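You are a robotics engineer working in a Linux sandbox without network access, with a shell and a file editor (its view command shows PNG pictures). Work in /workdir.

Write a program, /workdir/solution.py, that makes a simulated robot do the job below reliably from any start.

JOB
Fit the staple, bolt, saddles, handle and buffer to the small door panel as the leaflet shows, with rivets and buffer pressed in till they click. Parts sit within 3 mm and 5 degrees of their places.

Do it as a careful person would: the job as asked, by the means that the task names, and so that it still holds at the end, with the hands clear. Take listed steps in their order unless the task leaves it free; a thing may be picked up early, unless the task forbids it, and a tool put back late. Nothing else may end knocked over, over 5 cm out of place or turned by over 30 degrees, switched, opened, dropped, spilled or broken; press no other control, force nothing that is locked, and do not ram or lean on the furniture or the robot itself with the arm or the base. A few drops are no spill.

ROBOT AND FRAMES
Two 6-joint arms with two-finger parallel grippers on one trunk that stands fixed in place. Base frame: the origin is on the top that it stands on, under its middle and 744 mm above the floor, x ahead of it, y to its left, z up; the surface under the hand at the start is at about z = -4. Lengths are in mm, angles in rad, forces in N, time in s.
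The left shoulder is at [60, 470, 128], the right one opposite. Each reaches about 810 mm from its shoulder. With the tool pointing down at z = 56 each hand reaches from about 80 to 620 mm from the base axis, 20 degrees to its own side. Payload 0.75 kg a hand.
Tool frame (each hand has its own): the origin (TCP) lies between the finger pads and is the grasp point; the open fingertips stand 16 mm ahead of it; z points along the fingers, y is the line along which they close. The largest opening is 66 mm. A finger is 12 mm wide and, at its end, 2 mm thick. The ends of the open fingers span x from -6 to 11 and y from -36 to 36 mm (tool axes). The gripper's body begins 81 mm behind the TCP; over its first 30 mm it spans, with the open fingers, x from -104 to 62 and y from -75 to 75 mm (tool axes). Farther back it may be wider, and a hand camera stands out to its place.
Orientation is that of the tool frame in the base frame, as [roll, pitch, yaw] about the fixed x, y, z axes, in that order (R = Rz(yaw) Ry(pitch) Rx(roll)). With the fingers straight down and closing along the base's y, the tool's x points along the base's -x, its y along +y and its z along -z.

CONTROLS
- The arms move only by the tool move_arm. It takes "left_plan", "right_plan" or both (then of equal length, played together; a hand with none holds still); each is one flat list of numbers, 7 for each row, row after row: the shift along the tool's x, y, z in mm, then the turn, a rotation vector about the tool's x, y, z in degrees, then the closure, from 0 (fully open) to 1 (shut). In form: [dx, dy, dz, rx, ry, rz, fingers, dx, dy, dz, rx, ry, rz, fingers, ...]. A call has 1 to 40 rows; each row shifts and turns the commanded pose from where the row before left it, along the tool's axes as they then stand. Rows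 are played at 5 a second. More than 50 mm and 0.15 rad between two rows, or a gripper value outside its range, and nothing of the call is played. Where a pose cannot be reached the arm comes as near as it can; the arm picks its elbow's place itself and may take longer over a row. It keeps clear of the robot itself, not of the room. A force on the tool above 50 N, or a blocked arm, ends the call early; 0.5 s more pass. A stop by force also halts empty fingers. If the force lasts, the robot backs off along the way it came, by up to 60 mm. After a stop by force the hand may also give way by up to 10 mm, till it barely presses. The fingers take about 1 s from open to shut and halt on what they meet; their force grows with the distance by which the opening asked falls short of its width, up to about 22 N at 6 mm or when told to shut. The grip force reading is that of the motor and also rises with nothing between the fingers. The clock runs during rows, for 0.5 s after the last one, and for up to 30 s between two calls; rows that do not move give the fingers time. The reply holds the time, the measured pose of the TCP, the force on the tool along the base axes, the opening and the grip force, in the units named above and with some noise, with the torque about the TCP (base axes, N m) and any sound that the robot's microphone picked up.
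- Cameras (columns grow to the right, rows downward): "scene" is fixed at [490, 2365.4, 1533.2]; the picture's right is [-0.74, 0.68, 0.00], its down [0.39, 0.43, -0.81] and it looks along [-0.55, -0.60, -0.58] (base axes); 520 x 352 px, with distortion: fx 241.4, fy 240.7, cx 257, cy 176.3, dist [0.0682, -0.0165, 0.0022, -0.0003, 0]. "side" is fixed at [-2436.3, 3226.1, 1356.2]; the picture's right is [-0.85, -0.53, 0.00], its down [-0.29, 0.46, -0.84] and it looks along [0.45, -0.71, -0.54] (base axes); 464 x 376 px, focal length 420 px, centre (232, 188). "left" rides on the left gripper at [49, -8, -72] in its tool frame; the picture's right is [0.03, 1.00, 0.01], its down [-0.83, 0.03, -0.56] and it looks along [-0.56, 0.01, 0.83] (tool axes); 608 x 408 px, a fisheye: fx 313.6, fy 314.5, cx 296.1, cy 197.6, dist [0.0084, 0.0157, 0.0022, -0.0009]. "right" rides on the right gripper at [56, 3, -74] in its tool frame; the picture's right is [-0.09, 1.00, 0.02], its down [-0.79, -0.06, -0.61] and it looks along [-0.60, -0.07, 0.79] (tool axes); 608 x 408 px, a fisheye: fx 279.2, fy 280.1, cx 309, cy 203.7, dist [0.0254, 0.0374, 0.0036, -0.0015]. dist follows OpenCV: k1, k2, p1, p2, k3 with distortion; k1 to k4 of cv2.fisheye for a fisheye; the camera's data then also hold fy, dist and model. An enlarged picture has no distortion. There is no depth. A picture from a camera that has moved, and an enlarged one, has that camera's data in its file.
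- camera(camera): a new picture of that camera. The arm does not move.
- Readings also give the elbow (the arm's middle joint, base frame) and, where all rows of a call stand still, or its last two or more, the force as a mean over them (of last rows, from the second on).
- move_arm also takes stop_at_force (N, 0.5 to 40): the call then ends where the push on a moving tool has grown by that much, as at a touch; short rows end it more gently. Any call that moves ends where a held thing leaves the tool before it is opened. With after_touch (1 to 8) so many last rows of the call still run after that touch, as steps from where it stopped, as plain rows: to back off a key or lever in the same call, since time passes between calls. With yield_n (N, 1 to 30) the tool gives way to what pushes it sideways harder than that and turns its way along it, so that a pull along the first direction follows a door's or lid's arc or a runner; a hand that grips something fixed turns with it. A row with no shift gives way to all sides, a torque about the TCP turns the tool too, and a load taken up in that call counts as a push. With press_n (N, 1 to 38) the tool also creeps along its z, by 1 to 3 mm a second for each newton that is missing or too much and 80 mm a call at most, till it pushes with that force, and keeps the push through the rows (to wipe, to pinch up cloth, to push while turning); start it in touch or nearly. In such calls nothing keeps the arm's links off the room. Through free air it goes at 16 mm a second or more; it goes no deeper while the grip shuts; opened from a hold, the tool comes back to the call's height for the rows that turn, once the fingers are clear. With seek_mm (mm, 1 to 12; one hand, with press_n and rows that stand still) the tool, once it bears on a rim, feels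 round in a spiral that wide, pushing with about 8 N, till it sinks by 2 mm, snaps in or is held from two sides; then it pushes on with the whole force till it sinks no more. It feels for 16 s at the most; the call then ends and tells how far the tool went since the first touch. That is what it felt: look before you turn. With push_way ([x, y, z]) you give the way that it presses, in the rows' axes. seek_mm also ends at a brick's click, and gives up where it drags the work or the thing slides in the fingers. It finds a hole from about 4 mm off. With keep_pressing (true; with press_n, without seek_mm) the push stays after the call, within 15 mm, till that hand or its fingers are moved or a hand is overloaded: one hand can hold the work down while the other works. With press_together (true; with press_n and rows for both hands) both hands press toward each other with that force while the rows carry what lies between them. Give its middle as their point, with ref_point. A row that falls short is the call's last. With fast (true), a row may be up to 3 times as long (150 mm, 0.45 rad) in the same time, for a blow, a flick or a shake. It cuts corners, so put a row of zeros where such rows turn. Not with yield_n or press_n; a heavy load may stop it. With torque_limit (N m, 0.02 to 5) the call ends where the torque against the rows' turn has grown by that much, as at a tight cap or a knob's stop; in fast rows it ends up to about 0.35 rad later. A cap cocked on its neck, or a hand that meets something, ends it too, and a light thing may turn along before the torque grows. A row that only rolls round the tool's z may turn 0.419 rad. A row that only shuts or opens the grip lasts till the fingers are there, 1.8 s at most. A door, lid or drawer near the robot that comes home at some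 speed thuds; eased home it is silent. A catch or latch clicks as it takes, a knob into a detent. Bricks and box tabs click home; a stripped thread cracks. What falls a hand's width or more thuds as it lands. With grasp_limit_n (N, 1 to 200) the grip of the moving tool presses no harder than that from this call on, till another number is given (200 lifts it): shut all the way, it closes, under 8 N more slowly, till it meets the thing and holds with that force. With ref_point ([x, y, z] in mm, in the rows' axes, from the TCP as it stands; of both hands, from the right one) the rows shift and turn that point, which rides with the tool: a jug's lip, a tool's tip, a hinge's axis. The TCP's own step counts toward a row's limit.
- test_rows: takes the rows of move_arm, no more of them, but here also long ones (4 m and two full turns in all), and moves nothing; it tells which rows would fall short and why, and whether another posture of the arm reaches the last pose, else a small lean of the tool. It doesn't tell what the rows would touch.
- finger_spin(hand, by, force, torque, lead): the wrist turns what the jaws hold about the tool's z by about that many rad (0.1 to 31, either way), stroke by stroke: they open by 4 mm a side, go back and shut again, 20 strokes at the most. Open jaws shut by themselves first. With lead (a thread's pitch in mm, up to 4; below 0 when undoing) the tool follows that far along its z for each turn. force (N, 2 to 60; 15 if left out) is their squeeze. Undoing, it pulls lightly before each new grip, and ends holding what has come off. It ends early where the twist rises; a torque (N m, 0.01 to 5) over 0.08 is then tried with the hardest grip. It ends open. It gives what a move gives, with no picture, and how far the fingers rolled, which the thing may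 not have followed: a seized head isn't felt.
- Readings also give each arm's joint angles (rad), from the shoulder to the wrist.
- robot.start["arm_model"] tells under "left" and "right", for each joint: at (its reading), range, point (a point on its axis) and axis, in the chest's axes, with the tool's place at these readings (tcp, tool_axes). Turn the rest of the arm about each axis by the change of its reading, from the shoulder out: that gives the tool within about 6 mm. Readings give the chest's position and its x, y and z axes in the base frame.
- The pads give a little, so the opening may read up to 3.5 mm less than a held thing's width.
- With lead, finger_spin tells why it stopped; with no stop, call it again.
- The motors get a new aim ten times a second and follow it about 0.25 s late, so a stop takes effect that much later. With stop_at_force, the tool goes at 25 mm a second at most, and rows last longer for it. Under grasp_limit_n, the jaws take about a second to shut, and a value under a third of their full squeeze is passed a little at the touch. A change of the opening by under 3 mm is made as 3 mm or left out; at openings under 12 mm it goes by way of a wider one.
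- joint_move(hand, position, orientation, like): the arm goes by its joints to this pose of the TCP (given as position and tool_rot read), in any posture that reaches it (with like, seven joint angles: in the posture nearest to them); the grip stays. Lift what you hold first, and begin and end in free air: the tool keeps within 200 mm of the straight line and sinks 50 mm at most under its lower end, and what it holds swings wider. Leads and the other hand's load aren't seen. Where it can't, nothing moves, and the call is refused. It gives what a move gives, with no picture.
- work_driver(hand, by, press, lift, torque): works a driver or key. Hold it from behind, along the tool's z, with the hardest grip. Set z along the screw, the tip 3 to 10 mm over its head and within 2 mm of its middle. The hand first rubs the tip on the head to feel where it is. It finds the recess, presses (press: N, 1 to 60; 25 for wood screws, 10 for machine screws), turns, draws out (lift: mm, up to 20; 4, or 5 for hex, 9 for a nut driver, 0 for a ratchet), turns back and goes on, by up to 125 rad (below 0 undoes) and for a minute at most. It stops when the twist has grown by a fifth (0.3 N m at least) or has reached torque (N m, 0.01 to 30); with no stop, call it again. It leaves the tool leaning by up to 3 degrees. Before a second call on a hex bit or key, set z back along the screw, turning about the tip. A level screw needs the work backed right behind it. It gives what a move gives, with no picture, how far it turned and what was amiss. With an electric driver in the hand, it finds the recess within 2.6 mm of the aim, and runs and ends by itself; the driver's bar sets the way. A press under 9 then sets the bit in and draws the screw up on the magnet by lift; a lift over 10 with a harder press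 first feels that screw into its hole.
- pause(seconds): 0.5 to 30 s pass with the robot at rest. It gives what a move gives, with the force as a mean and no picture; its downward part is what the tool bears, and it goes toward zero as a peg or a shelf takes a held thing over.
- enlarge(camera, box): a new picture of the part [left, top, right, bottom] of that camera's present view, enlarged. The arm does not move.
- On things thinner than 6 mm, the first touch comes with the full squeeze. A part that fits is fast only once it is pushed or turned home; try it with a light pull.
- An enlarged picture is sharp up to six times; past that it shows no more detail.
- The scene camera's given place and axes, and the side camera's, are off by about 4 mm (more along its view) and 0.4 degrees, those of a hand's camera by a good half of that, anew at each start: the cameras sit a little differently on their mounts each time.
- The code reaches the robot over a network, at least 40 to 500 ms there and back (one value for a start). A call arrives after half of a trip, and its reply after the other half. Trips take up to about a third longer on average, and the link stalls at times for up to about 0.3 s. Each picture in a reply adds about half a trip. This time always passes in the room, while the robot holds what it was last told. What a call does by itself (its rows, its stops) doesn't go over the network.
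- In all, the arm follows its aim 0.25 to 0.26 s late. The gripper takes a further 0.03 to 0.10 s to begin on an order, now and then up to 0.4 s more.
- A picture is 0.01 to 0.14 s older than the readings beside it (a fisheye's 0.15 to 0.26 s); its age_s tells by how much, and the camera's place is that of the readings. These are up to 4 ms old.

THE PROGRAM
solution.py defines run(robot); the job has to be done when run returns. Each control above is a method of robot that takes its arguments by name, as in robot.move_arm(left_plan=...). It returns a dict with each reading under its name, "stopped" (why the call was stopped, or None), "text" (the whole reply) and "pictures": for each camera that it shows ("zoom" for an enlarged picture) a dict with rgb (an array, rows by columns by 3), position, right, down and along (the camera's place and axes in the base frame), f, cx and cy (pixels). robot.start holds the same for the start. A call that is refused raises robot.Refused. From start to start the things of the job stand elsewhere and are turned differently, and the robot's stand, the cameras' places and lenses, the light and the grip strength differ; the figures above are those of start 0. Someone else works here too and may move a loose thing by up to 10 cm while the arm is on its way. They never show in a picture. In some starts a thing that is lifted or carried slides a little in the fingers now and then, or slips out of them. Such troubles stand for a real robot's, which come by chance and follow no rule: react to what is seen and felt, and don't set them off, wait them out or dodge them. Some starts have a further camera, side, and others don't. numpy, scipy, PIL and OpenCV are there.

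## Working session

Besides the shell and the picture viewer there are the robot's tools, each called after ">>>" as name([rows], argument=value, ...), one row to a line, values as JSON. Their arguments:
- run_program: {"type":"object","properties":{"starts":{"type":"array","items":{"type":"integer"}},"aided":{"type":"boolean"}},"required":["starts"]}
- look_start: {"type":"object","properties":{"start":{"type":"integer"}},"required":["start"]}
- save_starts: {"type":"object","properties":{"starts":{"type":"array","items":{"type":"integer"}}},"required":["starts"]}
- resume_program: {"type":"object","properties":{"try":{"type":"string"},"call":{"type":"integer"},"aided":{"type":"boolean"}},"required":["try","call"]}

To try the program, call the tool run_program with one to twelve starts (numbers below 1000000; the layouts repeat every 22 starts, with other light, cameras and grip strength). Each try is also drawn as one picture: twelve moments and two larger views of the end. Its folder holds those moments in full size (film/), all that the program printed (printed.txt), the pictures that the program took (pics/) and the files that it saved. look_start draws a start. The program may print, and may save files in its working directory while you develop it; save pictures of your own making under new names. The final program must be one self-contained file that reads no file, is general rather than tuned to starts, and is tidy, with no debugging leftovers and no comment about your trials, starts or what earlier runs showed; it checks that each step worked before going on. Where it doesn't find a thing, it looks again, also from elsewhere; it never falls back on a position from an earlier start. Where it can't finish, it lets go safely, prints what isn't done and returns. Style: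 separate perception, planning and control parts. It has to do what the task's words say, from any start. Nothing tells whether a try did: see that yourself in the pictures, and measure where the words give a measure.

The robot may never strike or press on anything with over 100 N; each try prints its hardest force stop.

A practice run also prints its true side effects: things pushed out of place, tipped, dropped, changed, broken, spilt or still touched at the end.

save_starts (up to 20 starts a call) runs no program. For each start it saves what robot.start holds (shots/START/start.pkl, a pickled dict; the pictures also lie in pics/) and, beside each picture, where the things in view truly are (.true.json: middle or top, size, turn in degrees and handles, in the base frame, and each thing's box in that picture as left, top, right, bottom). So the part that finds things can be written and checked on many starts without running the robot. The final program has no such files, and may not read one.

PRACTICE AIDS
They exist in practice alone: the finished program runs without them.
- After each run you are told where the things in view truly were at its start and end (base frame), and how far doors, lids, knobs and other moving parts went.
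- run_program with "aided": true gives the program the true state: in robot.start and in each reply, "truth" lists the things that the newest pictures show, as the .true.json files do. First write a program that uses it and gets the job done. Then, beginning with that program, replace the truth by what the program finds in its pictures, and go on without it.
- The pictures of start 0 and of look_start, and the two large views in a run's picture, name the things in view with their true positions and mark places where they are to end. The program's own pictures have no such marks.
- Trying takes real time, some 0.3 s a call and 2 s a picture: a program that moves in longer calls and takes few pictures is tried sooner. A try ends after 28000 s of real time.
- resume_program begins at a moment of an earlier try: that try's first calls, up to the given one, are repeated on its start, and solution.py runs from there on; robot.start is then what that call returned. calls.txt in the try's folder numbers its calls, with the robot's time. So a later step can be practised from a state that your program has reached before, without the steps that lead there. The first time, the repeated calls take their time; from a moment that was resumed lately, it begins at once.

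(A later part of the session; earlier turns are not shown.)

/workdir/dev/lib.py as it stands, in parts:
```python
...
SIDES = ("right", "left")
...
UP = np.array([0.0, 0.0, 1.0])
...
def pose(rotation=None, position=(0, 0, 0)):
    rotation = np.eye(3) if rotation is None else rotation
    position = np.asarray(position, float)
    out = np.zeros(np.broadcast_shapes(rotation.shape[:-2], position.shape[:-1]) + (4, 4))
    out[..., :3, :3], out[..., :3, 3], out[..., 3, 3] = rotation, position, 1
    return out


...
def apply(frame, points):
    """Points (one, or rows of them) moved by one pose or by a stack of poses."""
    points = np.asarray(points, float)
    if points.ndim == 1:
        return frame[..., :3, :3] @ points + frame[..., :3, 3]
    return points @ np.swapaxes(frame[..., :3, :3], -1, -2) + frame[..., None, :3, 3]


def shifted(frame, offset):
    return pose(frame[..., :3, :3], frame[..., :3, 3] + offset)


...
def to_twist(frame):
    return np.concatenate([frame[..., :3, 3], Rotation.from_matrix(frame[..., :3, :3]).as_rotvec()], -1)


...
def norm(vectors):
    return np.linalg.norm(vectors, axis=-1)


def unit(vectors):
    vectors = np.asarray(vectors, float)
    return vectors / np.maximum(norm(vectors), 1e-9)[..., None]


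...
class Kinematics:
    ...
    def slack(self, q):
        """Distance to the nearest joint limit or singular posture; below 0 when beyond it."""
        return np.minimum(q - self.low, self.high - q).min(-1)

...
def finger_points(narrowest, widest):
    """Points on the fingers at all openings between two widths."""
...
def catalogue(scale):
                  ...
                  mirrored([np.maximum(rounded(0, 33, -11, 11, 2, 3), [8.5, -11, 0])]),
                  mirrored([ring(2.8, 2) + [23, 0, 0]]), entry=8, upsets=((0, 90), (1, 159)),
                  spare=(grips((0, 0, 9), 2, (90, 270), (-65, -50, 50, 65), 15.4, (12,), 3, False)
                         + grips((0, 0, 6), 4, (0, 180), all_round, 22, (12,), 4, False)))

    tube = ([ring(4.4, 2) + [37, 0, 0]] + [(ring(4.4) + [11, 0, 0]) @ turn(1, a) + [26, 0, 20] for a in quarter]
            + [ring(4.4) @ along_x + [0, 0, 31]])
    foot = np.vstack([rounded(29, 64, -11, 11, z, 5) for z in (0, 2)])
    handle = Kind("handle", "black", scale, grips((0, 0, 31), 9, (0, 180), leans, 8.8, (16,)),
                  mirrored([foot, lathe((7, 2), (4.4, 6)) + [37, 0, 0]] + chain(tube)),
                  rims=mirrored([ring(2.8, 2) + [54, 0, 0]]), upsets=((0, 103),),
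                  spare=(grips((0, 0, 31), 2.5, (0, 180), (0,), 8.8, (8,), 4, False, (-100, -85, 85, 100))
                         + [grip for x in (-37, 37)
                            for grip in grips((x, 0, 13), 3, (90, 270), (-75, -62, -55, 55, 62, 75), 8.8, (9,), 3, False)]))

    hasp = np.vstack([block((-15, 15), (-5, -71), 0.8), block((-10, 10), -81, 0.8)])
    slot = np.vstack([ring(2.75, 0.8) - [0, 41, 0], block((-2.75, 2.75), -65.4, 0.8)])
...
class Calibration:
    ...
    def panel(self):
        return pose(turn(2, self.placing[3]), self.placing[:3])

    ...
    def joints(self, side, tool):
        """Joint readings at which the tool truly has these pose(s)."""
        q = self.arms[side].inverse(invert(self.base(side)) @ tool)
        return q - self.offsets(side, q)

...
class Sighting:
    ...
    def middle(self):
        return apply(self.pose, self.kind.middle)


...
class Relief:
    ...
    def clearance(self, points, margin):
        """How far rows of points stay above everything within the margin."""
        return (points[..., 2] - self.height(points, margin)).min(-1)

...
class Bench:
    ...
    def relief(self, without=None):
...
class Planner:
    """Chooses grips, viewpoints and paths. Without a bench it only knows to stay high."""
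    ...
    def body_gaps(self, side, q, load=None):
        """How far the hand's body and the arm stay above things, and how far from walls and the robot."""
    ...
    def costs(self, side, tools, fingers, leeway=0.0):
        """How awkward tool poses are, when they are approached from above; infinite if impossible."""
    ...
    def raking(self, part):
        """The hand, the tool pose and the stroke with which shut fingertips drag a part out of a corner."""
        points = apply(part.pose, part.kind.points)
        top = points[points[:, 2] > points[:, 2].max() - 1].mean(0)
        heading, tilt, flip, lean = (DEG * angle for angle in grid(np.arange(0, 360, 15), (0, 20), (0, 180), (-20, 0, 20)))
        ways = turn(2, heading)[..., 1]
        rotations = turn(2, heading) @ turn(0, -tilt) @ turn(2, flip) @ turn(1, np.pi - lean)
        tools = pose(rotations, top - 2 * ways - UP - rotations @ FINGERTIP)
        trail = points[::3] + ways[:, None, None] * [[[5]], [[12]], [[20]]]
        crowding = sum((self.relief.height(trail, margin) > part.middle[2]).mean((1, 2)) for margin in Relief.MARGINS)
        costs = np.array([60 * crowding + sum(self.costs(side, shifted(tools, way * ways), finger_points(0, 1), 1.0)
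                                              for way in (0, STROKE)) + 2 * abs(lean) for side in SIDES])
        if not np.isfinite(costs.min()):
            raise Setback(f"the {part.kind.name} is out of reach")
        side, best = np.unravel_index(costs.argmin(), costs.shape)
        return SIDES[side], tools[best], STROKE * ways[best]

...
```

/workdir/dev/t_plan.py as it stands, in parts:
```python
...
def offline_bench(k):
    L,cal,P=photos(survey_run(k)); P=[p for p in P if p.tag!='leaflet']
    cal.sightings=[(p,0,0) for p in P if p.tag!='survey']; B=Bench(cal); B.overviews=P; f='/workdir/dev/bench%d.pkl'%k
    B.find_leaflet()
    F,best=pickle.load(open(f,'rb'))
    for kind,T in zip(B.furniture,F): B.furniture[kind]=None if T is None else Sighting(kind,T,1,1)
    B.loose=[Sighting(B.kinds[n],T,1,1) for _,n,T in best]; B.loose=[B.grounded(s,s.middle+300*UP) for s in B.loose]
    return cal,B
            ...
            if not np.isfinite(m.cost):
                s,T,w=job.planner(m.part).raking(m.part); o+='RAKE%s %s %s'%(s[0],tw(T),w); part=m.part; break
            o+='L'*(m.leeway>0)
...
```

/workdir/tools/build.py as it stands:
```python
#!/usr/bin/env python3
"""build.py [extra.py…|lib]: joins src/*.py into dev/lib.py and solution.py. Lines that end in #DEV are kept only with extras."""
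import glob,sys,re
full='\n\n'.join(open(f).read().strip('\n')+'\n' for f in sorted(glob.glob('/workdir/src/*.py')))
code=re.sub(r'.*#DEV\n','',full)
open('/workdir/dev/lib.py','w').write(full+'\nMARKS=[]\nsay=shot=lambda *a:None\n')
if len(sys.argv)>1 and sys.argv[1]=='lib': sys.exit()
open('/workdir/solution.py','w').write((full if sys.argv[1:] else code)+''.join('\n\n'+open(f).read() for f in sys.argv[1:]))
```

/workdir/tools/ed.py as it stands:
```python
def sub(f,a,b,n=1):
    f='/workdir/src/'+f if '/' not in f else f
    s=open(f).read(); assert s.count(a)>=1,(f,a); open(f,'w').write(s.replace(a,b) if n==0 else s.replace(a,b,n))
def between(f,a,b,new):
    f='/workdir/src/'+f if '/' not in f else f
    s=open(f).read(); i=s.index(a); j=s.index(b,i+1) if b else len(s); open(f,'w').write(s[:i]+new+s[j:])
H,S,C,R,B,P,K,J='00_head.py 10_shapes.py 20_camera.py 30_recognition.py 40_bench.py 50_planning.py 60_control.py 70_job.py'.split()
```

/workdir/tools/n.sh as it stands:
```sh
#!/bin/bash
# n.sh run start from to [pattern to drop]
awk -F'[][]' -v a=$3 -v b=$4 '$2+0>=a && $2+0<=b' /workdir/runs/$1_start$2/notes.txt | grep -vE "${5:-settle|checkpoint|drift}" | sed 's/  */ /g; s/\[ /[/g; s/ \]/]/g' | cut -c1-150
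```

```bash
cd /workdir && sed -i 's/tw(T),w)/to_twist(T),w)/' dev/t_plan.py && cat > /tmp/a.py <<'E'
import sys; sys.path.insert(0,'/workdir/dev')
from t_plan import *
cal,B=offline_bench(10); part=[p for p in B.loose if p.kind.name=='handle'][0]; pl=Planner(cal,B,part); print(to_twist(part.pose),cal.arms['left'].shoulder)
rows=[]
for side in SIDES:
    for gi,g in enumerate(part.kind.grips):
        T=(part.pose@g.tool)[None]; arm=cal.arms[side]
        q,over=cal.joints(side,np.array([T,shifted(T,40*UP)])); sl=min(arm.slack(q)[0],arm.slack(over)[0])
        ab,be=pl.body_gaps(side,q); tips=apply(T,g.fingers); c=pl.relief.clearance(tips,1)[0]
        if side=='left' and sl>-.2: print(gi,round(float(c),1),round(sl,2),round(float(ab[0])),round(float(be[0])),q[0].round(2))
for k in range(12):
    cal,B=offline_bench(k); print(k,[(p.kind.name[:3],int(norm((p.middle-B.shoulders)[:,:2]).min())) for p in B.loose if norm((p.middle-B.shoulders)[:,:2]).min()<200],[(p.kind.name[:3],p.middle[:2].astype(int).tolist()) for p in B.loose if norm(p.middle[:2])<160])
E
OMP_NUM_THREADS=1 python3 /tmp/a.py | sed 's/  */ /g'
```

```text
[193.32 398.11 -8.87 -0. -0. 1.26] [ 60. 470. 128.]
0 20.3 0.15 -132 -32 [-0.36 -0.11 2.7 0.71 1.13 0.6 ]
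1 20.1 0.12 -121 -37 [-0.22 -0.26 2.73 0.63 1.04 0.81]
2 20.3 0.11 -112 -41 [-0.04 -0.38 2.74 0.51 0.95 1.09]
3 20.7 0.1 -104 -44 [ 0.18 -0.44 2.75 0.32 0.89 1.44]
4 21.4 0.11 -99 -44 [ 0.42 -0.46 2.74 0.09 0.88 1.83]
5 20.7 0.14 -100 -41 [ 0.65 -0.41 2.71 -0.12 0.93 2.18]
6 20.3 0.17 -96 -36 [ 0.83 -0.31 2.68 -0.27 1.01 2.47]
7 20.1 0.21 -98 -30 [ 0.98 -0.19 2.64 -0.36 1.11 2.67]
8 20.3 0.15 51 -22 [ 1.08 -0.05 2.59 -0.42 1.21 2.82]
9 20.3 0.27 29 -17 [ 1.1 -0.02 2.58 -0.41 1.2 -0.3 ]
10 20.1 0.22 55 -25 [ 1. -0.16 2.63 -0.36 1.1 -0.45]
11 20.3 0.18 -99 -32 [ 0.86 -0.29 2.67 -0.26 1. -0.65]
12 20.7 0.14 -101 -38 [ 0.68 -0.39 2.71 -0.12 0.92 -0.92]
13 21.4 0.12 -99 -41 [ 0.46 -0.45 2.73 0.09 0.88 -1.27]
14 20.7 0.1 -103 -43 [ 0.23 -0.45 2.75 0.32 0.89 -1.66]
15 20.3 0.11 -109 -41 [-0. -0.39 2.74 0.51 0.95 -2.02]
16 20.1 0.12 -117 -38 [-0.19 -0.28 2.73 0.64 1.04 -2.3 ]
17 20.3 0.14 -127 -34 [-0.34 -0.14 2.71 0.71 1.14 -2.51]
18 -13.3 -0.09 -78 28 [0.34 0.88 1.96 0.15 2.07 1.7 ]
19 -2.3 0.04 -52 42 [0.34 0.71 2.02 0.15 1.91 1.71]
21 -13.5 -0.11 -278 -90 [ 3.06 1.25 2.82 -0.37 0.91 -1.09]
22 -13.5 -0.1 -278 -90 [ 2.97 1.24 2.82 -0.47 0.96 2.12]
24 -2.3 0.04 -51 36 [ 0.36 0.71 2.02 0.17 1.92 -1.43]
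25 -13.3 -0.09 -78 19 [ 0.36 0.88 1.95 0.17 2.07 -1.43]
29 6.9 0.04 -3 48 [ 0.47 0.38 2.2 0.24 1.53 -2.93]
30 6.9 0.03 -16 41 [ 0.46 0.47 2.14 0.25 1.62 -2.94]
31 5.4 0.02 -38 22 [ 0.45 0.64 2.05 0.25 1.77 -2.95]
32 -2.5 0.19 -82 57 [0.45 0.66 2.04 0.25 1.76 0.18]
33 6.9 0.33 -52 63 [0.46 0.5 2.13 0.24 1.61 0.2 ]
34 6.9 0.41 -32 63 [0.46 0.41 2.19 0.24 1.52 0.21]
44 -7.6 0.2 -83 58 [0.25 0.65 2.06 0.06 1.76 0.1 ]
45 7.1 0.33 -56 63 [0.25 0.49 2.15 0.06 1.6 0.09]
46 7.1 0.41 -38 63 [0.24 0.4 2.21 0.06 1.52 0.09]
0 [('riv', 184)] []
1 [('riv', 154)] []
2 [('riv', 198), ('riv', 149), ('sad', 134)] []
3 [('buf', 151)] [('riv', [-15, -74])]
4 [] []
5 [] [('sad', [83, -104])]
6 [('riv', 160)] []
7 [('riv', 156), ('buf', 171)] []
8 [('sta', 134)] [('riv', [119, -74])]
9 [('sad', 184), ('sad', 177)] [('riv', [-24, -121])]
10 [('riv', 178), ('han', 151)] []
11 [('sta', 191)] [('riv', [129, -12])]
```

```bash
cd /workdir && cat > /tmp/e.py <<'E'
import sys; sys.path.insert(0,'/workdir/tools')
from ed import *
sub(S,"(0, 180), leans, 8.8, (16,)),","(0, 180), leans, 8.8, (16,), rolls=(-25, 0, 25)),")
sub(P,'''        costs = np.array([60 * crowding + sum(self.costs(side, shifted(tools, way * ways), finger_points(0, 1), 1.0)
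                                              for way in (0, STROKE)) + 2 * abs(lean) for side in SIDES])
''','''        costs = np.array([sum(self.costs(side, shifted(tools, way * ways), finger_points(0, 1), 1.0)
                              for way in (0, STROKE)) for side in SIDES])
        costs += 60 * crowding + 2 * abs(lean) - 2 * ways @ unit(self.bench.panel[:3, 3] - top)
''')
E
python3 /tmp/e.py; python3 tools/build.py lib; (OMP_NUM_THREADS=1 python3 dev/t_plan.py 0 1 2 3 > /tmp/p1 2>&1 & OMP_NUM_THREADS=1 python3 dev/t_plan.py 4 5 10 11 > /tmp/p2 2>&1; wait); cat /tmp/p1 /tmp/p2 | sed -E 's/\([0-9]+,[0-9]+\)//g; s/riv://g'; rm -rf runs/01[3-9]_* runs/02[0-3]_*; python3 tools/build.py dev/devjob.py
```

```text
0 [] sta:r1 l4 r3 bol:l10 sad:r1 sad:r1 r3 r3 r3 r9>r3 han:l1 r15>r4 RAKEr [ 217.76 -355.79   20.97   -1.91    2.49    0.  ] [-21.25   5.69   0.  ] buf:r3 9s
1 [] sta:r1 r3 r4 bol:l1 sad:r1 sad:r1 r3 r4 r5 l4 han:l1 r8>l3 l8>l2 buf:r3 8s
2 [] sta:r1 r3 r3 bol:l3. sad:r1 sad:r2 r3 r4 r3 r5 han:l1 r9>l3 l9>l2 buf:r3 8s
3 [] sta:r1 r3. r3 bol:l5 sad:r1. sad:l2 r3 r3 r2 r14.>r3 han:l1 r9>l4 r8>r2 buf:r3 10s
4 [] sta:r1 r3 r3 bol:l1 sad:r1 sad:r1 r3 r4 r3 l4 han:l1 r9>l3 r6 buf:r9>r3 6s
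5 [] sta:r1 r4 r3 bol:l3 sad:r1 sad:r1 r3 r3 r8>r3 r8>r3 han:l1 r9>l3 l9>l2 buf:r8>r3 11s
10 [] sta:r1 r3 r3 bol:l1 sad:r1 sad:r1 r4 r3 r4 r9>r3 han:l5 r9>l4 r8>r2 buf:r8>r3 10s
11 [] sta:r1 l4 r4 bol:l5. sad:r1 sad:r1 r3 r4 r4 r5 han:l1 r11>r5 r9>r2 buf:r4 8s
```

>>> run_program(starts=[0,2,3,6,7,10,11,23,26,27,30,31], aided=true)

```text
start 0: the program ran to its end; ended at 396 s after 219 calls; force stops 0; side effects: fd door is still touched; fd bolt is still touched; picture: runs/025_start0/film.png
truly, at the start (base frame, mm): wide-footed staple middle [24.0, -176.0, 8.0], turned -69.0 degrees; heavy hasp bolt middle [416.0, 237.0, 14.0], turned 94.0 degrees; bolt saddle middle [279.0, -486.0, 2.0], turned -23.0 degrees; bolt saddle middle [398.0, -383.0, 2.0], turned -130.0 degrees; pull handle middle [100.0, 195.0, 13.0], turned 59.0 degrees; brass rivet middle [428.0, -196.0, 0.0], turned 35.0 degrees; brass rivet middle [454.0, -277.0, 0.0], turned -32.0 degrees; brass rivet middle [215.0, -363.0, 0.0], turned -117.0 degrees; brass rivet middle [405.0, -266.0, 0.0], turned 146.0 degrees; brass rivet middle [336.0, -314.0, 0.0], turned 22.0 degrees; brass rivet middle [446.0, -428.0, 0.0], turned 90.0 degrees; brass rivet middle [139.0, -81.0, 0.0], turned -55.0 degrees; rubber buffer middle [195.0, -282.0, 4.0], turned 107.0 degrees; small door panel middle [315.0, -86.0, 15.0], turned -94.0 degrees; door leaflet middle [617.0, -23.0, 139.0], turned -94.0 degrees
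truly, at the end (base frame, mm): wide-footed staple middle [294.0, -140.0, 37.0], turned -94.0 degrees; heavy hasp bolt middle [307.0, -73.0, 45.0], turned -106.0 degrees; bolt saddle middle [279.0, -486.0, 2.0], turned -23.0 degrees; bolt saddle middle [398.0, -383.0, 2.0], turned -130.0 degrees; pull handle middle [100.0, 195.0, 13.0], turned 59.0 degrees; brass rivet middle [428.0, -196.0, 0.0], turned 35.0 degrees; brass rivet middle [454.0, -277.0, 0.0], turned -32.0 degrees; brass rivet middle [215.0, -363.0, 0.0], turned -117.0 degrees; brass rivet middle [292.0, -163.0, 21.0], turned -83.0 degrees; brass rivet middle [545.0, -381.0, 0.0], turned 59.0 degrees; brass rivet middle [295.0, -117.0, 21.0], turned 138.0 degrees; brass rivet middle [446.0, -428.0, 0.0], turned 90.0 degrees; brass rivet middle [139.0, -81.0, 0.0], turned -55.0 degrees; rubber buffer middle [195.0, -282.0, 4.0], turned 107.0 degrees; small door panel middle [314.0, -86.0, 15.0], turned -94.0 degrees; door leaflet middle [617.0, -23.0, 139.0], turned -94.0 degrees
Setback: the bolt cannot be seated as it sits in the hand
Setback: the left arm stopped in row 5 (left hand): the arm was blocked (hand on something outside); the commanded pose is now the measured one
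Setback: the left arm stopped in row 5 (left hand): the arm was blocked (hand on something outside); the commanded pose is now the measured one
Setback: the left arm stopped in row 4 (left hand): the arm was blocked (hand on something outside); the commanded pose is now the measured one
Setback: the left arm stopped in row 4 (left hand): the arm was blocked (hand on something outside); the commanded pose is now the measured one
Setback: the left arm is at the end of its reach
Setback: the left arm is at the end of its reach
Setback: the left arm is at the end of its reach
Setback: the left arm is at the end of its reach
Setback: the left arm is at the end of its reach
Setback: the left arm is at the end of its reach
Setback: the left arm is at the end of its reach
Setback: the left arm is at the end of its reach

start 2: the program ran to its end; ended at 1162 s after 588 calls; force stops 0; side effects: none; picture: runs/025_start2/film.png
truly, at the start (base frame, mm): wide-footed staple middle [261.0, -213.0, 4.0], turned -6.0 degrees; heavy hasp bolt middle [513.0, 385.0, -3.0], turned 126.0 degrees; bolt saddle middle [140.0, -362.0, -2.0], turned -101.0 degrees; bolt saddle middle [78.0, -145.0, -2.0], turned -140.0 degrees; pull handle middle [124.0, 228.0, 9.0], turned -92.0 degrees; brass rivet middle [456.0, -153.0, -5.0], turned -88.0 degrees; brass rivet middle [136.0, -286.0, -5.0], turned -173.0 degrees; brass rivet middle [408.0, -212.0, -5.0], turned 32.0 degrees; brass rivet middle [528.0, -280.0, -5.0], turned 28.0 degrees; brass rivet middle [446.0, 17.0, -5.0], turned 126.0 degrees; brass rivet middle [199.0, -416.0, -5.0], turned 176.0 degrees; brass rivet middle [359.0, -259.0, -5.0], turned -11.0 degrees; brass rivet middle [534.0,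 -320.0, -5.0], turned 31.0 degrees; rubber buffer middle [425.0, -302.0, 0.0], turned -69.0 degrees; hinge carton middle [174.0, 723.0, 1.0], turned 173.0 degrees
truly, at the end (base frame, mm): wide-footed staple middle [280.0, -83.0, 32.0], turned 93.0 degrees; heavy hasp bolt middle [294.0, -87.0, 25.0], turned -86.0 degrees; bolt saddle middle [332.0, -128.0, 26.0], turned 93.0 degrees; bolt saddle middle [325.0, -24.0, 26.0], turned -87.0 degrees; pull handle middle [288.0, 52.0, 37.0], turned 93.0 degrees; brass rivet middle [279.0, -60.0, 16.0], turned 147.0 degrees; brass rivet middle [310.0, -129.0, 16.0], turned 147.0 degrees; brass rivet middle [281.0, -105.0, 16.0], turned -92.0 degrees; brass rivet middle [238.0, 49.0, 16.0], turned 161.0 degrees; brass rivet middle [353.0, -126.0, 16.0], turned -40.0 degrees; rubber buffer middle [233.0, -129.0, 22.0], turned -172.0 degrees; small door panel middle [293.0, -27.0, 10.0], turned -87.0 degrees; hinge carton middle [174.0, 723.0, 1.0], turned 173.0 degrees
Setback: the right arm stopped in row 6 (right hand): the held thing left the tool; the commanded pose is now the measured one
Setback: the left arm stopped in row 9 (left hand): the held thing left the tool; the commanded pose is now the measured one
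Setback: the handle is no longer where it was
Setback: the left arm stopped in row 10 (left hand): the held thing left the tool; the commanded pose is now the measured one
All parts are fitted, and the rivets and the buffer have clicked.

start 3: the program ran to its end; ended at 1060 s after 499 calls; force stops 0; side effects: none; picture: runs/025_start3/film.png
truly, at the start (base frame, mm): wide-footed staple middle [329.0, -250.0, 6.0], turned -10.0 degrees; heavy hasp bolt middle [409.0, 311.0, 7.0], turned -75.0 degrees; bolt saddle middle [420.0, 37.0, 0.0], turned 142.0 degrees; bolt saddle middle [436.0, -359.0, 0.0], turned 151.0 degrees; pull handle middle [251.0, 272.0, 11.0], turned 37.0 degrees; brass rivet middle [385.0, -227.0, -3.0], turned -76.0 degrees; brass rivet middle [397.0, -285.0, -3.0], turned -158.0 degrees; brass rivet middle [299.0, -392.0, -3.0], turned 133.0 degrees; brass rivet middle [307.0, -350.0, -3.0], turned -96.0 degrees; brass rivet middle [315.0, -521.0, -3.0], turned -173.0 degrees; brass rivet middle [350.0, -413.0, -3.0], turned -110.0 degrees; hinge carton middle [273.0, 738.0, 16.0], turned -16.0 degrees
truly, at the end (base frame, mm): wide-footed staple middle [246.0, -74.0, 33.0], turned 84.0 degrees; heavy hasp bolt middle [259.0, -80.0, 27.0], turned -96.0 degrees; bolt saddle middle [300.0, -24.0, 28.0], turned 84.0 degrees; bolt saddle middle [289.0, -127.0, 28.0], turned -96.0 degrees; pull handle middle [276.0, 56.0, 39.0], turned -96.0 degrees; brass rivet middle [244.0, -97.0, 18.0], turned -70.0 degrees; rubber buffer middle [192.0, -113.0, 23.0], turned 174.0 degrees; hinge carton middle [273.0, 738.0, 16.0], turned -16.0 degrees; small door panel middle [268.0, -22.0, 12.0], turned -96.0 degrees
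Setback: no clear path was found
All parts are fitted, and the rivets and the buffer have clicked.

start 6: the program ran to its end; ended at 1092 s after 576 calls; force stops 0; side effects: none; picture: runs/025_start6/film.png
truly, at the start (base frame, mm): wide-footed staple middle [455.0, -334.0, 3.0], turned -131.0 degrees; heavy hasp bolt middle [302.0, 460.0, -4.0], turned -159.0 degrees; bolt saddle middle [33.0, -259.0, -3.0], turned 173.0 degrees; bolt saddle middle [137.0, -249.0, -3.0], turned 69.0 degrees; pull handle middle [226.0, 273.0, 8.0], turned 38.0 degrees; brass rivet middle [352.0, -280.0, -6.0], turned 115.0 degrees; brass rivet middle [179.0, -360.0, -6.0], turned 57.0 degrees; brass rivet middle [396.0, -216.0, -6.0], turned -76.0 degrees; brass rivet middle [296.0, -204.0, -6.0], turned -11.0 degrees; brass rivet middle [506.0, -382.0, -6.0], turned -105.0 degrees; brass rivet middle [408.0, -297.0, -6.0], turned 100.0 degrees; brass rivet middle [103.0, -134.0, -6.0], turned -11.0 degrees; brass rivet middle [414.0, -412.0, -6.0], turned 127.0 degrees; rubber buffer middle [357.0, -243.0, -1.0], turned -118.0 degrees; small door panel middle [266.0, -11.0, 10.0], turned -88.0 degrees; door leaflet middle [531.0, 5.0, 124.0], turned -89.0 degrees
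truly, at the end (base frame, mm): wide-footed staple middle [251.0, -69.0, 32.0], turned 92.0 degrees; heavy hasp bolt middle [266.0, -73.0, 26.0], turned -88.0 degrees; bolt saddle middle [304.0, -117.0, 26.0], turned 91.0 degrees; bolt saddle middle [300.0, -8.0, 26.0], turned 92.0 degrees; pull handle middle [263.0, 72.0, 38.0], turned -88.0 degrees; brass rivet middle [281.0, -118.0, 16.0], turned -169.0 degrees; rubber buffer middle [201.0, -117.0, 22.0], turned 157.0 degrees; small door panel middle [266.0, -11.0, 10.0], turned -88.0 degrees; hinge carton middle [163.0, 742.0, -2.0], turned -8.0 degrees
All parts are fitted, and the rivets and the buffer have clicked.

start 7: the program ran to its end; ended at 1169 s after 501 calls; force stops 0; side effects: none; picture: runs/025_start7/film.png
truly, at the start (base frame, mm): wide-footed staple middle [440.0, -276.0, 7.0], turned -71.0 degrees; heavy hasp bolt middle [412.0, 294.0, 3.0], turned 118.0 degrees; bolt saddle middle [169.0, -296.0, 1.0], turned 79.0 degrees; bolt saddle middle [537.0, -371.0, 1.0], turned -119.0 degrees; pull handle middle [183.0, 222.0, 12.0], turned 1.0 degrees; brass rivet middle [184.0, -176.0, -1.0], turned -14.0 degrees; brass rivet middle [325.0, -405.0, -1.0], turned 39.0 degrees; brass rivet middle [439.0, -358.0, -1.0], turned -80.0 degrees; brass rivet middle [349.0, -453.0, -1.0], turned 143.0 degrees; brass rivet middle [414.0, -221.0, -1.0], turned -48.0 degrees; brass rivet middle [469.0, -76.0, -1.0], turned 82.0 degrees; brass rivet middle [139.0, -132.0, -1.0], turned 161.0 degrees; brass rivet middle [122.0, -329.0, -1.0], turned 15.0 degrees; rubber buffer middle [224.0, -434.0, 3.0], turned 126.0 degrees; hinge carton middle [180.0, 727.0, 4.0], turned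 -6.0 degrees
truly, at the end (base frame, mm): wide-footed staple middle [295.0, -77.0, 35.0], turned 94.0 degrees; heavy hasp bolt middle [309.0, -80.0, 29.0], turned -86.0 degrees; bolt saddle middle [339.0, -18.0, 29.0], turned -86.0 degrees; pull handle middle [302.0, 57.0, 40.0], turned -86.0 degrees; brass rivet middle [361.0, -17.0, 19.0], turned -42.0 degrees; brass rivet middle [318.0, -20.0, 19.0], turned 169.0 degrees; brass rivet middle [296.0, -100.0, 19.0], turned -61.0 degrees; brass rivet middle [293.0, -55.0, 19.0], turned 172.0 degrees; brass rivet middle [122.0, -329.0, -1.0], turned 15.0 degrees; small door panel middle [307.0, -22.0, 14.0], turned -86.0 degrees; hinge carton middle [180.0, 727.0, 4.0], turned -6.0 degrees
Setback: the right arm fell short
Setback: the right arm fell short
Setback: the right arm fell short
Setback: the right arm fell short
Setback: the right arm fell short
Setback: the right arm fell short
Setback: the right arm fell short
Setback: the right arm fell short
Setback: the right arm fell short
Setback: the right arm fell short
Setback: the right arm fell short
Setback: the right arm fell short
Setback: the right arm fell short

start 10: the program ran to its end; ended at 1021 s after 583 calls; force stops 0; side effects: none; picture: runs/025_start10/film.png
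truly, at the start (base frame, mm): wide-footed staple middle [97.0, -205.0, 3.0], turned 46.0 degrees; heavy hasp bolt middle [367.0, 419.0, -2.0], turned -125.0 degrees; bolt saddle middle [341.0, -416.0, -3.0], turned -13.0 degrees; bolt saddle middle [457.0, -242.0, -3.0], turned -172.0 degrees; pull handle middle [190.0, 397.0, 9.0], turned -17.0 degrees; brass rivet middle [382.0, -201.0, -5.0], turned -119.0 degrees; brass rivet middle [337.0, -227.0, -5.0], turned -169.0 degrees; brass rivet middle [187.0, -213.0, -6.0], turned -44.0 degrees; brass rivet middle [332.0, -173.0, -5.0], turned -89.0 degrees; brass rivet middle [321.0, -334.0, -5.0], turned 90.0 degrees; brass rivet middle [231.0, -153.0, -5.0], turned -97.0 degrees; brass rivet middle [267.0, -159.0, -6.0], turned -126.0 degrees; brass rivet middle [179.0, -337.0, -5.0], turned 66.0 degrees; rubber buffer middle [513.0, -310.0, -1.0], turned 5.0 degrees; door leaflet middle [549.0, 103.0, 118.0], turned -89.0 degrees
truly, at the end (base frame, mm): wide-footed staple middle [253.0, -28.0, 32.0], turned 96.0 degrees; heavy hasp bolt middle [267.0, -31.0, 26.0], turned -84.0 degrees; bolt saddle middle [297.0, 35.0, 27.0], turned -84.0 degrees; bolt saddle middle [309.0, -73.0, 27.0], turned -84.0 degrees; pull handle middle [254.0, 112.0, 38.0], turned 96.0 degrees; brass rivet middle [286.0, -75.0, 16.0], turned -171.0 degrees; rubber buffer middle [206.0, -80.0, 22.0], turned -158.0 degrees; door leaflet middle [549.0, 103.0, 118.0], turned -89.0 degrees; small door panel middle [263.0, 30.0, 10.0], turned -84.0 degrees
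Setback: the left arm fell short
Setback: the handle is not in its seat
All parts are fitted, and the rivets and the buffer have clicked.

start 11: the program ran to its end; ended at 1245 s after 666 calls; force stops 0; side effects: none; picture: runs/025_start11/film.png
truly, at the start (base frame, mm): wide-footed staple middle [90.0, -279.0, 7.0], turned -26.0 degrees; heavy hasp bolt middle [490.0, 271.0, 3.0], turned 81.0 degrees; bolt saddle middle [438.0, -288.0, 1.0], turned -133.0 degrees; bolt saddle middle [354.0, -426.0, 1.0], turned -98.0 degrees; pull handle middle [236.0, 328.0, 12.0], turned -112.0 degrees; brass rivet middle [351.0, -364.0, -2.0], turned -134.0 degrees; brass rivet middle [483.0, -177.0, -2.0], turned -77.0 degrees; brass rivet middle [497.0, -118.0, -2.0], turned 153.0 degrees; brass rivet middle [353.0, -226.0, -2.0], turned -27.0 degrees; brass rivet middle [189.0, 37.0, -2.0], turned 133.0 degrees; brass rivet middle [135.0, -11.0, -2.0], turned -29.0 degrees; brass rivet middle [549.0, -312.0, -2.0], turned -29.0 degrees; brass rivet middle [383.0, -321.0, -2.0], turned -86.0 degrees; rubber buffer middle [159.0, -126.0, 3.0], turned -54.0 degrees; hinge carton middle [344.0, 723.0, 2.0], turned 164.0 degrees; brown mailer right inner wall middle [311.0, 854.0, -4.0], turned to 0.0 degrees (shut 90.0, open 0.0)
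truly, at the end (base frame, mm): wide-footed staple middle [315.0, -91.0, 35.0], turned 84.0 degrees; heavy hasp bolt middle [328.0, -97.0, 29.0], turned -96.0 degrees; bolt saddle middle [370.0, -39.0, 29.0], turned -96.0 degrees; bolt saddle middle [359.0, -145.0, 29.0], turned -97.0 degrees; pull handle middle [346.0, 44.0, 41.0], turned 84.0 degrees; brass rivet middle [312.0, -114.0, 19.0], turned -64.0 degrees; brass rivet middle [317.0, -68.0, 19.0], turned 149.0 degrees; brass rivet middle [294.0, 49.0, 19.0], turned -144.0 degrees; brass rivet middle [348.0, -37.0, 19.0], turned 149.0 degrees; brass rivet middle [392.0, -42.0, 19.0], turned -54.0 degrees; brass rivet middle [337.0, -143.0, 19.0], turned 155.0 degrees; rubber buffer middle [259.0, -130.0, 25.0], turned 163.0 degrees; hinge carton middle [344.0, 723.0, 2.0], turned 164.0 degrees; small door panel middle [337.0, -37.0, 13.0], turned -96.0 degrees
truly, parts that move: brown mailer right inner wall turns from 90 (shut) to 0 (open) degrees: 0 at the start, 0 to 0 on the way, 0 at the end
Setback: the rivet did not click
Setback: the rivet did not click
Setback: the rivet did not click
All parts are fitted, and the rivets and the buffer have clicked.

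start 23: the program ran to its end; ended at 1055 s after 498 calls; force stops 0; side effects: none; picture: runs/025_start23/film.png
truly, at the start (base frame, mm): wide-footed staple middle [396.0, -223.0, 7.0], turned -134.0 degrees; heavy hasp bolt middle [365.0, 413.0, 3.0], turned 111.0 degrees; bolt saddle middle [411.0, -444.0, 1.0], turned 8.0 degrees; bolt saddle middle [139.0, -220.0, 1.0], turned -161.0 degrees; pull handle middle [460.0, 192.0, 13.0], turned -10.0 degrees; brass rivet middle [550.0, -362.0, -1.0], turned 99.0 degrees; brass rivet middle [473.0, 61.0, -1.0], turned 105.0 degrees; brass rivet middle [486.0, -33.0, -1.0], turned -21.0 degrees; brass rivet middle [480.0, -199.0, -1.0], turned -79.0 degrees; brass rivet middle [422.0, -289.0, -1.0], turned 102.0 degrees; brass rivet middle [192.0, -144.0, -1.0], turned 63.0 degrees; rubber buffer middle [238.0, -203.0, 4.0], turned 166.0 degrees
truly, at the end (base frame, mm): wide-footed staple middle [306.0, -44.0, 37.0], turned 97.0 degrees; heavy hasp bolt middle [321.0, -48.0, 30.0], turned -83.0 degrees; bolt saddle middle [363.0, -87.0, 31.0], turned 97.0 degrees; bolt saddle middle [350.0, 20.0, 31.0], turned 97.0 degrees; pull handle middle [306.0, 97.0, 42.0], turned -83.0 degrees; brass rivet middle [359.0, 104.0, 20.0], turned -18.0 degrees; brass rivet middle [372.0, 23.0, 20.0], turned 83.0 degrees; brass rivet middle [385.0, -85.0, 20.0], turned -49.0 degrees; brass rivet middle [340.0, -90.0, 20.0], turned -136.0 degrees; rubber buffer middle [260.0, -96.0, 26.0], turned 180.0 degrees; small door panel middle [316.0, 15.0, 14.0], turned -83.0 degrees
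Setback: the rivet is no longer where it was
All parts are fitted, and the rivets and the buffer have clicked.

start 26: the program ran to its end; ended at 1107 s after 575 calls; force stops 0; side effects: none; picture: runs/025_start26/film.png
truly, at the start (base frame, mm): wide-footed staple middle [274.0, -403.0, 3.0], turned -160.0 degrees; heavy hasp bolt middle [73.0, 206.0, -4.0], turned -67.0 degrees; bolt saddle middle [484.0, -116.0, -3.0], turned 57.0 degrees; bolt saddle middle [403.0, -237.0, -3.0], turned -52.0 degrees; pull handle middle [291.0, 266.0, 8.0], turned -11.0 degrees; brass rivet middle [203.0, -170.0, -6.0], turned -86.0 degrees; brass rivet middle [239.0, -315.0, -6.0], turned 94.0 degrees; brass rivet middle [217.0, -100.0, -6.0], turned -94.0 degrees; brass rivet middle [502.0, -314.0, -6.0], turned -65.0 degrees; brass rivet middle [424.0, -156.0, -5.0], turned -144.0 degrees; brass rivet middle [386.0, -192.0, -5.0], turned 110.0 degrees; brass rivet middle [485.0, 137.0, -5.0], turned -73.0 degrees; brass rivet middle [167.0, -122.0, -5.0], turned 177.0 degrees
truly, at the end (base frame, mm): wide-footed staple middle [320.0, -30.0, 31.0], turned 94.0 degrees; heavy hasp bolt middle [334.0, -34.0, 25.0], turned -86.0 degrees; bolt saddle middle [372.0, -75.0, 26.0], turned 94.0 degrees; bolt saddle middle [365.0, 29.0, 26.0], turned -86.0 degrees; pull handle middle [327.0, 105.0, 36.0], turned -86.0 degrees; brass rivet middle [394.0, -74.0, 15.0], turned -62.0 degrees; brass rivet middle [318.0, -8.0, 15.0], turned 169.0 degrees; brass rivet middle [387.0, 31.0, 15.0], turned 36.0 degrees; brass rivet middle [351.0, -77.0, 15.0], turned -176.0 degrees; rubber buffer middle [273.0, -78.0, 21.0], turned -161.0 degrees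; small door panel middle [332.0, 26.0, 10.0], turned -86.0 degrees
All parts are fitted, and the rivets and the buffer have clicked.

start 27: the program ran to its end; ended at 2281 s after 1149 calls; force stops 0; side effects: fd rivet5 is still touched; picture: runs/025_start27/film.png
truly, at the start (base frame, mm): wide-footed staple middle [366.0, -347.0, 10.0], turned -113.0 degrees; heavy hasp bolt middle [427.0, 297.0, 10.0], turned -167.0 degrees; bolt saddle middle [80.0, -108.0, 4.0], turned 12.0 degrees; bolt saddle middle [515.0, -228.0, 4.0], turned -169.0 degrees; pull handle middle [112.0, 145.0, 15.0], turned -151.0 degrees; brass rivet middle [173.0, -102.0, 2.0], turned 79.0 degrees; brass rivet middle [459.0, -273.0, 2.0], turned 14.0 degrees; brass rivet middle [235.0, -277.0, 2.0], turned -32.0 degrees; brass rivet middle [481.0, -23.0, 2.0], turned 115.0 degrees; brass rivet middle [142.0, -257.0, 2.0], turned 27.0 degrees; brass rivet middle [368.0, -226.0, 2.0], turned -62.0 degrees; brass rivet middle [421.0, -274.0, 2.0], turned -14.0 degrees; rubber buffer middle [404.0, -223.0, 6.0], turned -135.0 degrees; hinge carton middle [226.0, 730.0, 6.0], turned -8.0 degrees; small door panel middle [328.0, -23.0, 17.0], turned -88.0 degrees
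truly, at the end (base frame, mm): wide-footed staple middle [314.0, -79.0, 38.0], turned 92.0 degrees; heavy hasp bolt middle [328.0, -85.0, 32.0], turned -88.0 degrees; bolt saddle middle [362.0, -21.0, 32.0], turned -88.0 degrees; bolt saddle middle [365.0, -125.0, 32.0], turned 92.0 degrees; pull handle middle [326.0, 56.0, 43.0], turned 92.0 degrees; brass rivet middle [376.0, 57.0, 22.0], turned 63.0 degrees; brass rivet middle [383.0, -20.0, 22.0], turned 168.0 degrees; brass rivet middle [343.0, -126.0, 22.0], turned 76.0 degrees; brass rivet middle [340.0, -22.0, 22.0], turned -168.0 degrees; brass rivet middle [374.0, 56.0, 58.0], turned -25.0 degrees; brass rivet middle [314.0, -57.0, 22.0], turned 160.0 degrees; rubber buffer middle [404.0, -223.0, 6.0], turned -135.0 degrees; small door panel middle [328.0, -24.0, 17.0], turned -88.0 degrees; door leaflet middle [640.0, -9.0, 135.0], turned -88.0 degrees
Setback: the right arm stopped in row 5 (right hand): the held thing left the tool; the commanded pose is now the measured one
Setback: the right arm stopped in row 6 (right hand): the held thing left the tool; the commanded pose is now the measured one
Setback: the rivet is not in its seat
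Setback: the rivet does not go into its seat
Setback: the rivet does not go into its seat

start 30: the program ran to its end; ended at 1136 s after 574 calls; force stops 0; side effects: none; picture: runs/025_start30/film.png
truly, at the start (base frame, mm): wide-footed staple middle [161.0, -370.0, 13.0], turned -73.0 degrees; heavy hasp bolt middle [432.0, 306.0, 15.0], turned 94.0 degrees; bolt saddle middle [497.0, -340.0, 6.0], turned -128.0 degrees; bolt saddle middle [45.0, -169.0, 6.0], turned -136.0 degrees; pull handle middle [180.0, 282.0, 18.0], turned -120.0 degrees; brass rivet middle [491.0, -267.0, 3.0], turned -48.0 degrees; brass rivet middle [125.0, -75.0, 3.0], turned 124.0 degrees; brass rivet middle [406.0, -358.0, 3.0], turned 71.0 degrees; brass rivet middle [391.0, -314.0, 3.0], turned -16.0 degrees; brass rivet middle [404.0, -275.0, 3.0], turned -81.0 degrees; brass rivet middle [516.0, -136.0, 3.0], turned -97.0 degrees; brass rivet middle [350.0, -216.0, 3.0], turned -109.0 degrees; rubber buffer middle [196.0, -215.0, 8.0], turned 35.0 degrees; hinge carton middle [163.0, 754.0, 7.0], turned -4.0 degrees
truly, at the end (base frame, mm): wide-footed staple middle [311.0, -53.0, 44.0], turned 96.0 degrees; heavy hasp bolt middle [327.0, -58.0, 37.0], turned -84.0 degrees; bolt saddle middle [372.0, -100.0, 38.0], turned -84.0 degrees; bolt saddle middle [359.0, 16.0, 38.0], turned 96.0 degrees; pull handle middle [312.0, 99.0, 50.0], turned 97.0 degrees; brass rivet middle [309.0, -28.0, 26.0], turned -169.0 degrees; brass rivet middle [396.0, -98.0, 26.0], turned -38.0 degrees; brass rivet middle [348.0, -103.0, 26.0], turned 161.0 degrees; rubber buffer middle [261.0, -109.0, 33.0], turned -168.0 degrees; small door panel middle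 [322.0, 10.0, 20.0], turned -84.0 degrees; hinge carton middle [163.0, 754.0, 7.0], turned -4.0 degrees
All parts are fitted, and the rivets and the buffer have clicked.

start 31: the program ran to its end; ended at 1194 s after 607 calls; force stops 0; side effects: none; picture: runs/025_start31/film.png
truly, at the start (base frame, mm): wide-footed staple middle [368.0, -280.0, 9.0], turned -26.0 degrees; heavy hasp bolt middle [380.0, 296.0, 6.0], turned -1.0 degrees; bolt saddle middle [226.0, -506.0, 3.0], turned -177.0 degrees; pull handle middle [127.0, 245.0, 14.0], turned 156.0 degrees; brass rivet middle [235.0, -222.0, 0.0], turned -55.0 degrees; brass rivet middle [277.0, -224.0, 0.0], turned -47.0 degrees; brass rivet middle [396.0, -196.0, 1.0], turned -95.0 degrees; brass rivet middle [375.0, -140.0, 0.0], turned 157.0 degrees; brass rivet middle [357.0, -226.0, 1.0], turned 165.0 degrees; brass rivet middle [341.0, -489.0, 1.0], turned 27.0 degrees; brass rivet middle [204.0, -312.0, 1.0], turned 108.0 degrees; rubber buffer middle [249.0, -393.0, 5.0], turned -31.0 degrees; hinge carton middle [251.0, 730.0, 5.0], turned -17.0 degrees
truly, at the end (base frame, mm): wide-footed staple middle [216.0, -83.0, 38.0], turned 83.0 degrees; heavy hasp bolt middle [230.0, -89.0, 32.0], turned -97.0 degrees; bolt saddle middle [261.0, -138.0, 32.0], turned -97.0 degrees; bolt saddle middle [273.0, -31.0, 32.0], turned 83.0 degrees; pull handle middle [249.0, 53.0, 44.0], turned 84.0 degrees; brass rivet middle [219.0, -60.0, 22.0], turned 132.0 degrees; brass rivet middle [251.0, -29.0, 22.0], turned -143.0 degrees; brass rivet middle [239.0, -136.0, 22.0], turned -45.0 degrees; brass rivet middle [295.0, -34.0, 22.0], turned -22.0 degrees; brass rivet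 middle [283.0, -141.0, 22.0], turned -21.0 degrees; brass rivet middle [214.0, -107.0, 22.0], turned -81.0 degrees; brass rivet middle [-55.0, -57.0, 1.0], turned 5.0 degrees; brass rivet middle [301.0, 47.0, 23.0], turned -61.0 degrees; small door panel middle [239.0, -29.0, 16.0], turned -97.0 degrees; hinge carton middle [251.0, 730.0, 5.0], turned -17.0 degrees
Setback: the right arm stopped in row 20 (right hand): the held thing left the tool; the commanded pose is now the measured one
Setback: the rivet is no longer where it was
Setback: no clear path was found
Setback: the right arm fell short
Setback: the right arm fell short
Setback: the right arm fell short
Setback: the right arm fell short
Setback: the right arm fell short
Setback: the right arm fell short
Setback: the right arm fell short
Setback: the right arm fell short
Setback: the right arm fell short
Setback: the right arm fell short
```

```bash
cd /workdir; tools/n.sh 025 0 165 230 "checkpoint" | tail -42 | head -36; ls runs/025_start0/v0[12]*held* | tail -8
```

```text
[165] !! snap None
[165] press 5 11.5 [0.12 -0.28 -0.2] 1
[167] move bolt 3 left True 8.2 [418.99 233.51 13.75] grip 134 to [343.2 -147.15 30.2] leeway 0
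[170] pick moved [-7.14 -0.48 0.05] 7.3 0.62 0.64 0.68
[175] settle 4 [-0.14 -0.14 -0.65]
[176] at grip [-0.38 -0.18 1.06] [0.07, -0.12, 0.84]
[177] shut 9.1 9.6 [2.02 3.02 0.91]
[181] drift left [-0.33 0. 0.05] 0.52 0.8
[181] drift right [-0.93 -0.19 -0.54] 0.68 0.98
[181] held [0.04 -0.05 -0.9 -0.29 -1.39 -0.13] 0.43 9.1
[190] settle 7 [0.51 0.78 -7.55]
[191] down [0.43 -0.47 1.74] -2 20.1 [0.9, -0.76, -0.18]
[196] drift left [-1.22 1.63 0.68] 0.66 0.69
[196] drift right [-0.86 0.51 -0.48] 0.7 0.99
[196] held [1.23 -0.19 -0.31 1.13 -1.36 -0.47] 0.52 9.1
[196] SETBACK the bolt cannot be seated as it sits in the hand
[199] !! None stopped in row 5 (left hand): the arm was blocked (hand on something outside); the commanded pose is now the measured one
[199] SETBACK the left arm stopped in row 5 (left hand): the arm was blocked (hand on something outside); the commanded pose is now the measured one
[203] !! None stopped in row 5 (left hand): the arm was blocked (hand on something outside); the commanded pose is now the measured one
[203] SETBACK the left arm stopped in row 5 (left hand): the arm was blocked (hand on something outside); the commanded pose is now the measured one
[207] !! None stopped in row 4 (left hand): the arm was blocked (hand on something outside); the commanded pose is now the measured one
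[207] SETBACK the left arm stopped in row 4 (left hand): the arm was blocked (hand on something outside); the commanded pose is now the measured one
[211] !! None stopped in row 4 (left hand): the arm was blocked (hand on something outside); the commanded pose is now the measured one
[211] SETBACK the left arm stopped in row 4 (left hand): the arm was blocked (hand on something outside); the commanded pose is now the measured one
[212] SETBACK the left arm is at the end of its reach
[213] SETBACK the left arm is at the end of its reach
[214] SETBACK the left arm is at the end of its reach
[215] SETBACK the left arm is at the end of its reach
[216] SETBACK the left arm is at the end of its reach
[217] SETBACK the left arm is at the end of its reach
[218] SETBACK the left arm is at the end of its reach
[219] SETBACK the left arm is at the end of its reach
[219] END gave up
runs/025_start0/v0121_held0.jpg
runs/025_start0/v0121_held1.jpg
runs/025_start0/v0141_held0.jpg
runs/025_start0/v0141_held1.jpg
runs/025_start0/v0181_held0.jpg
runs/025_start0/v0181_held1.jpg
runs/025_start0/v0196_held0.jpg
runs/025_start0/v0196_held1.jpg
```

```bash
cd /workdir && tools/n.sh 025 7 440 510 | head -24; echo; tools/n.sh 025 31 505 610 | head -34
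```

```text
[443] seated handle [0.49 -0.17 0.08 0.08 0.13 0.26] 0.71 0.82 1.07
[443] move rivet 11 right False 10.2 [124.51 -327.39 -1.4] grip 24 to [104.84 142.79 -0.37] leeway 0
[445] SETBACK the right arm fell short
[450] seated handle [0.47 -0.22 0.09 0.06 0.11 0.25] 0.73 0.81 1.06
[450] move rivet 11 right False 10.2 [124.51 -327.39 -1.4] grip 24 to [104.84 142.79 -0.37] leeway 0
[452] SETBACK the right arm fell short
[457] seated handle [0.42 -0.18 0.03 0.04 0.11 0.21] 0.62 0.81 1.06
[457] move rivet 11 right False 10.2 [124.51 -327.39 -1.4] grip 24 to [104.84 142.79 -0.37] leeway 0
[459] SETBACK the right arm fell short
[464] seated handle [0.45 -0.23 0.1 0.03 0.09 0.23] 0.7 0.82 1.07
[464] move rivet 11 right False 10.2 [124.51 -327.39 -1.4] grip 24 to [104.84 142.79 -0.37] leeway 0
[466] SETBACK the right arm fell short
[471] seated handle [0.42 -0.21 0.11 0.04 0.13 0.22] 0.68 0.81 1.06
[471] move rivet 11 right False 10.2 [124.51 -327.39 -1.4] grip 24 to [104.84 142.79 -0.37] leeway 0
[473] SETBACK the right arm fell short
[478] seated handle [0.44 -0.2 0.03 0.04 0.11 0.25] 0.67 0.81 1.06
[478] move rivet 11 right False 10.2 [124.51 -327.39 -1.4] grip 24 to [104.84 142.79 -0.37] leeway 0
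[480] SETBACK the right arm fell short
[485] seated handle [0.42 -0.2 0.05 0.06 0.09 0.23] 0.64 0.81 1.06
[485] move rivet 11 right False 10.2 [124.51 -327.39 -1.4] grip 24 to [104.84 142.79 -0.37] leeway 0
[487] SETBACK the right arm fell short
[492] seated handle [0.44 -0.22 0.08 0.04 0.09 0.24] 0.69 0.8 1.05
[492] move rivet 11 right False 10.2 [124.51 -327.39 -1.4] grip 24 to [104.84 142.79 -0.37] leeway 0
[494] SETBACK the right arm fell short

[506] pick moved [-0.1 -0.56 0.43] 0.7 0.65 1.0 0.76
[510] at grip [0.14 1.4 0.52] [-3.5, -2.37, 20.81]
[511] shut 20.2 21.2 [0.87 -2.13 0.32]
[514] held [-0.38 0.14 -0.82 -0.98 0.14 -1.5] 0.74 20.0
[518] move rivet 11 right True 4.1 [400. -380. 0.42] grip 4 to [304.18 51.05 32.77] leeway 0
[520] pick moved [1.39 0.86 0.37] 2.2 0.63 1.0 0.76
[523] at grip [0.32 0.44 1.42] [-1.26, -1.95, 9.44]
[524] shut 9.2 10.7 [-0.61 -0.26 1.62]
[528] held [-0.48 -0.01 -0.21 0.33 0.76 -0.01] 0.67 9.2
[533] down [0.74 0.06 5.87] 4.2 11.2 [0.15, 0.22, 1.23]
[534] down [0.52 0.35 -0.03] -1 11.2 [0.33, -0.01, 1.26]
[538] seated rivet [0.08 -0.07 1.35 -0.26 0.07 -0.02] 1.38 0.7 0.76
[538] move rivet 12 right True 5.2 [-49.75 -56.56 0.46] grip 4 to [199.65 61.9 32.77] leeway 3
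[538] SETBACK no clear path was found
[542] seated rivet [-0.01 -0.02 1.36 -0.13 -0.24 -0.03] 1.38 0.8 0.82
[542] move rivet 12 right True 5.2 [-49.75 -56.56 0.46] grip 4 to [199.65 61.9 32.77] leeway 3
[544] SETBACK the right arm fell short
[549] seated rivet [-0. -0.02 1.32 -0.03 -0.19 -0.02] 1.33 0.81 0.83
[549] move rivet 12 right True 5.2 [-49.75 -56.56 0.46] grip 4 to [199.65 61.9 32.77] leeway 3
[551] SETBACK the right arm fell short
[556] seated rivet [0.02 -0.01 1.35 0.45 -0.56 -0.03] 1.42 0.8 0.82
[556] move rivet 12 right True 5.2 [-49.75 -56.56 0.46] grip 4 to [199.65 61.9 32.77] leeway 3
[558] SETBACK the right arm fell short
[563] seated rivet [-0. -0.05 1.38 -0.25 -0.32 -0.02] 1.42 0.81 0.83
[563] move rivet 12 right True 5.2 [-49.75 -56.56 0.46] grip 4 to [199.65 61.9 32.77] leeway 3
[565] SETBACK the right arm fell short
[570] seated rivet [-0.01 -0.04 1.4 -0.38 -0.17 -0.02] 1.44 0.79 0.82
[570] move rivet 12 right True 5.2 [-49.75 -56.56 0.46] grip 4 to [199.65 61.9 32.77] leeway 3
[572] SETBACK the right arm fell short
[577] seated rivet [-0. -0.01 1.36 0.44 -0.13 -0.01] 1.4 0.81 0.83
[577] move rivet 12 right True 5.2 [-49.75 -56.56 0.46] grip 4 to [199.65 61.9 32.77] leeway 3
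[579] SETBACK the right arm fell short
[584] seated rivet [0. -0.05 1.36 -0.36 -0.15 -0.01] 1.4 0.8 0.82
[584] move rivet 12 right True 5.2 [-49.75 -56.56 0.46] grip 4 to [199.65 61.9 32.77] leeway 3
```

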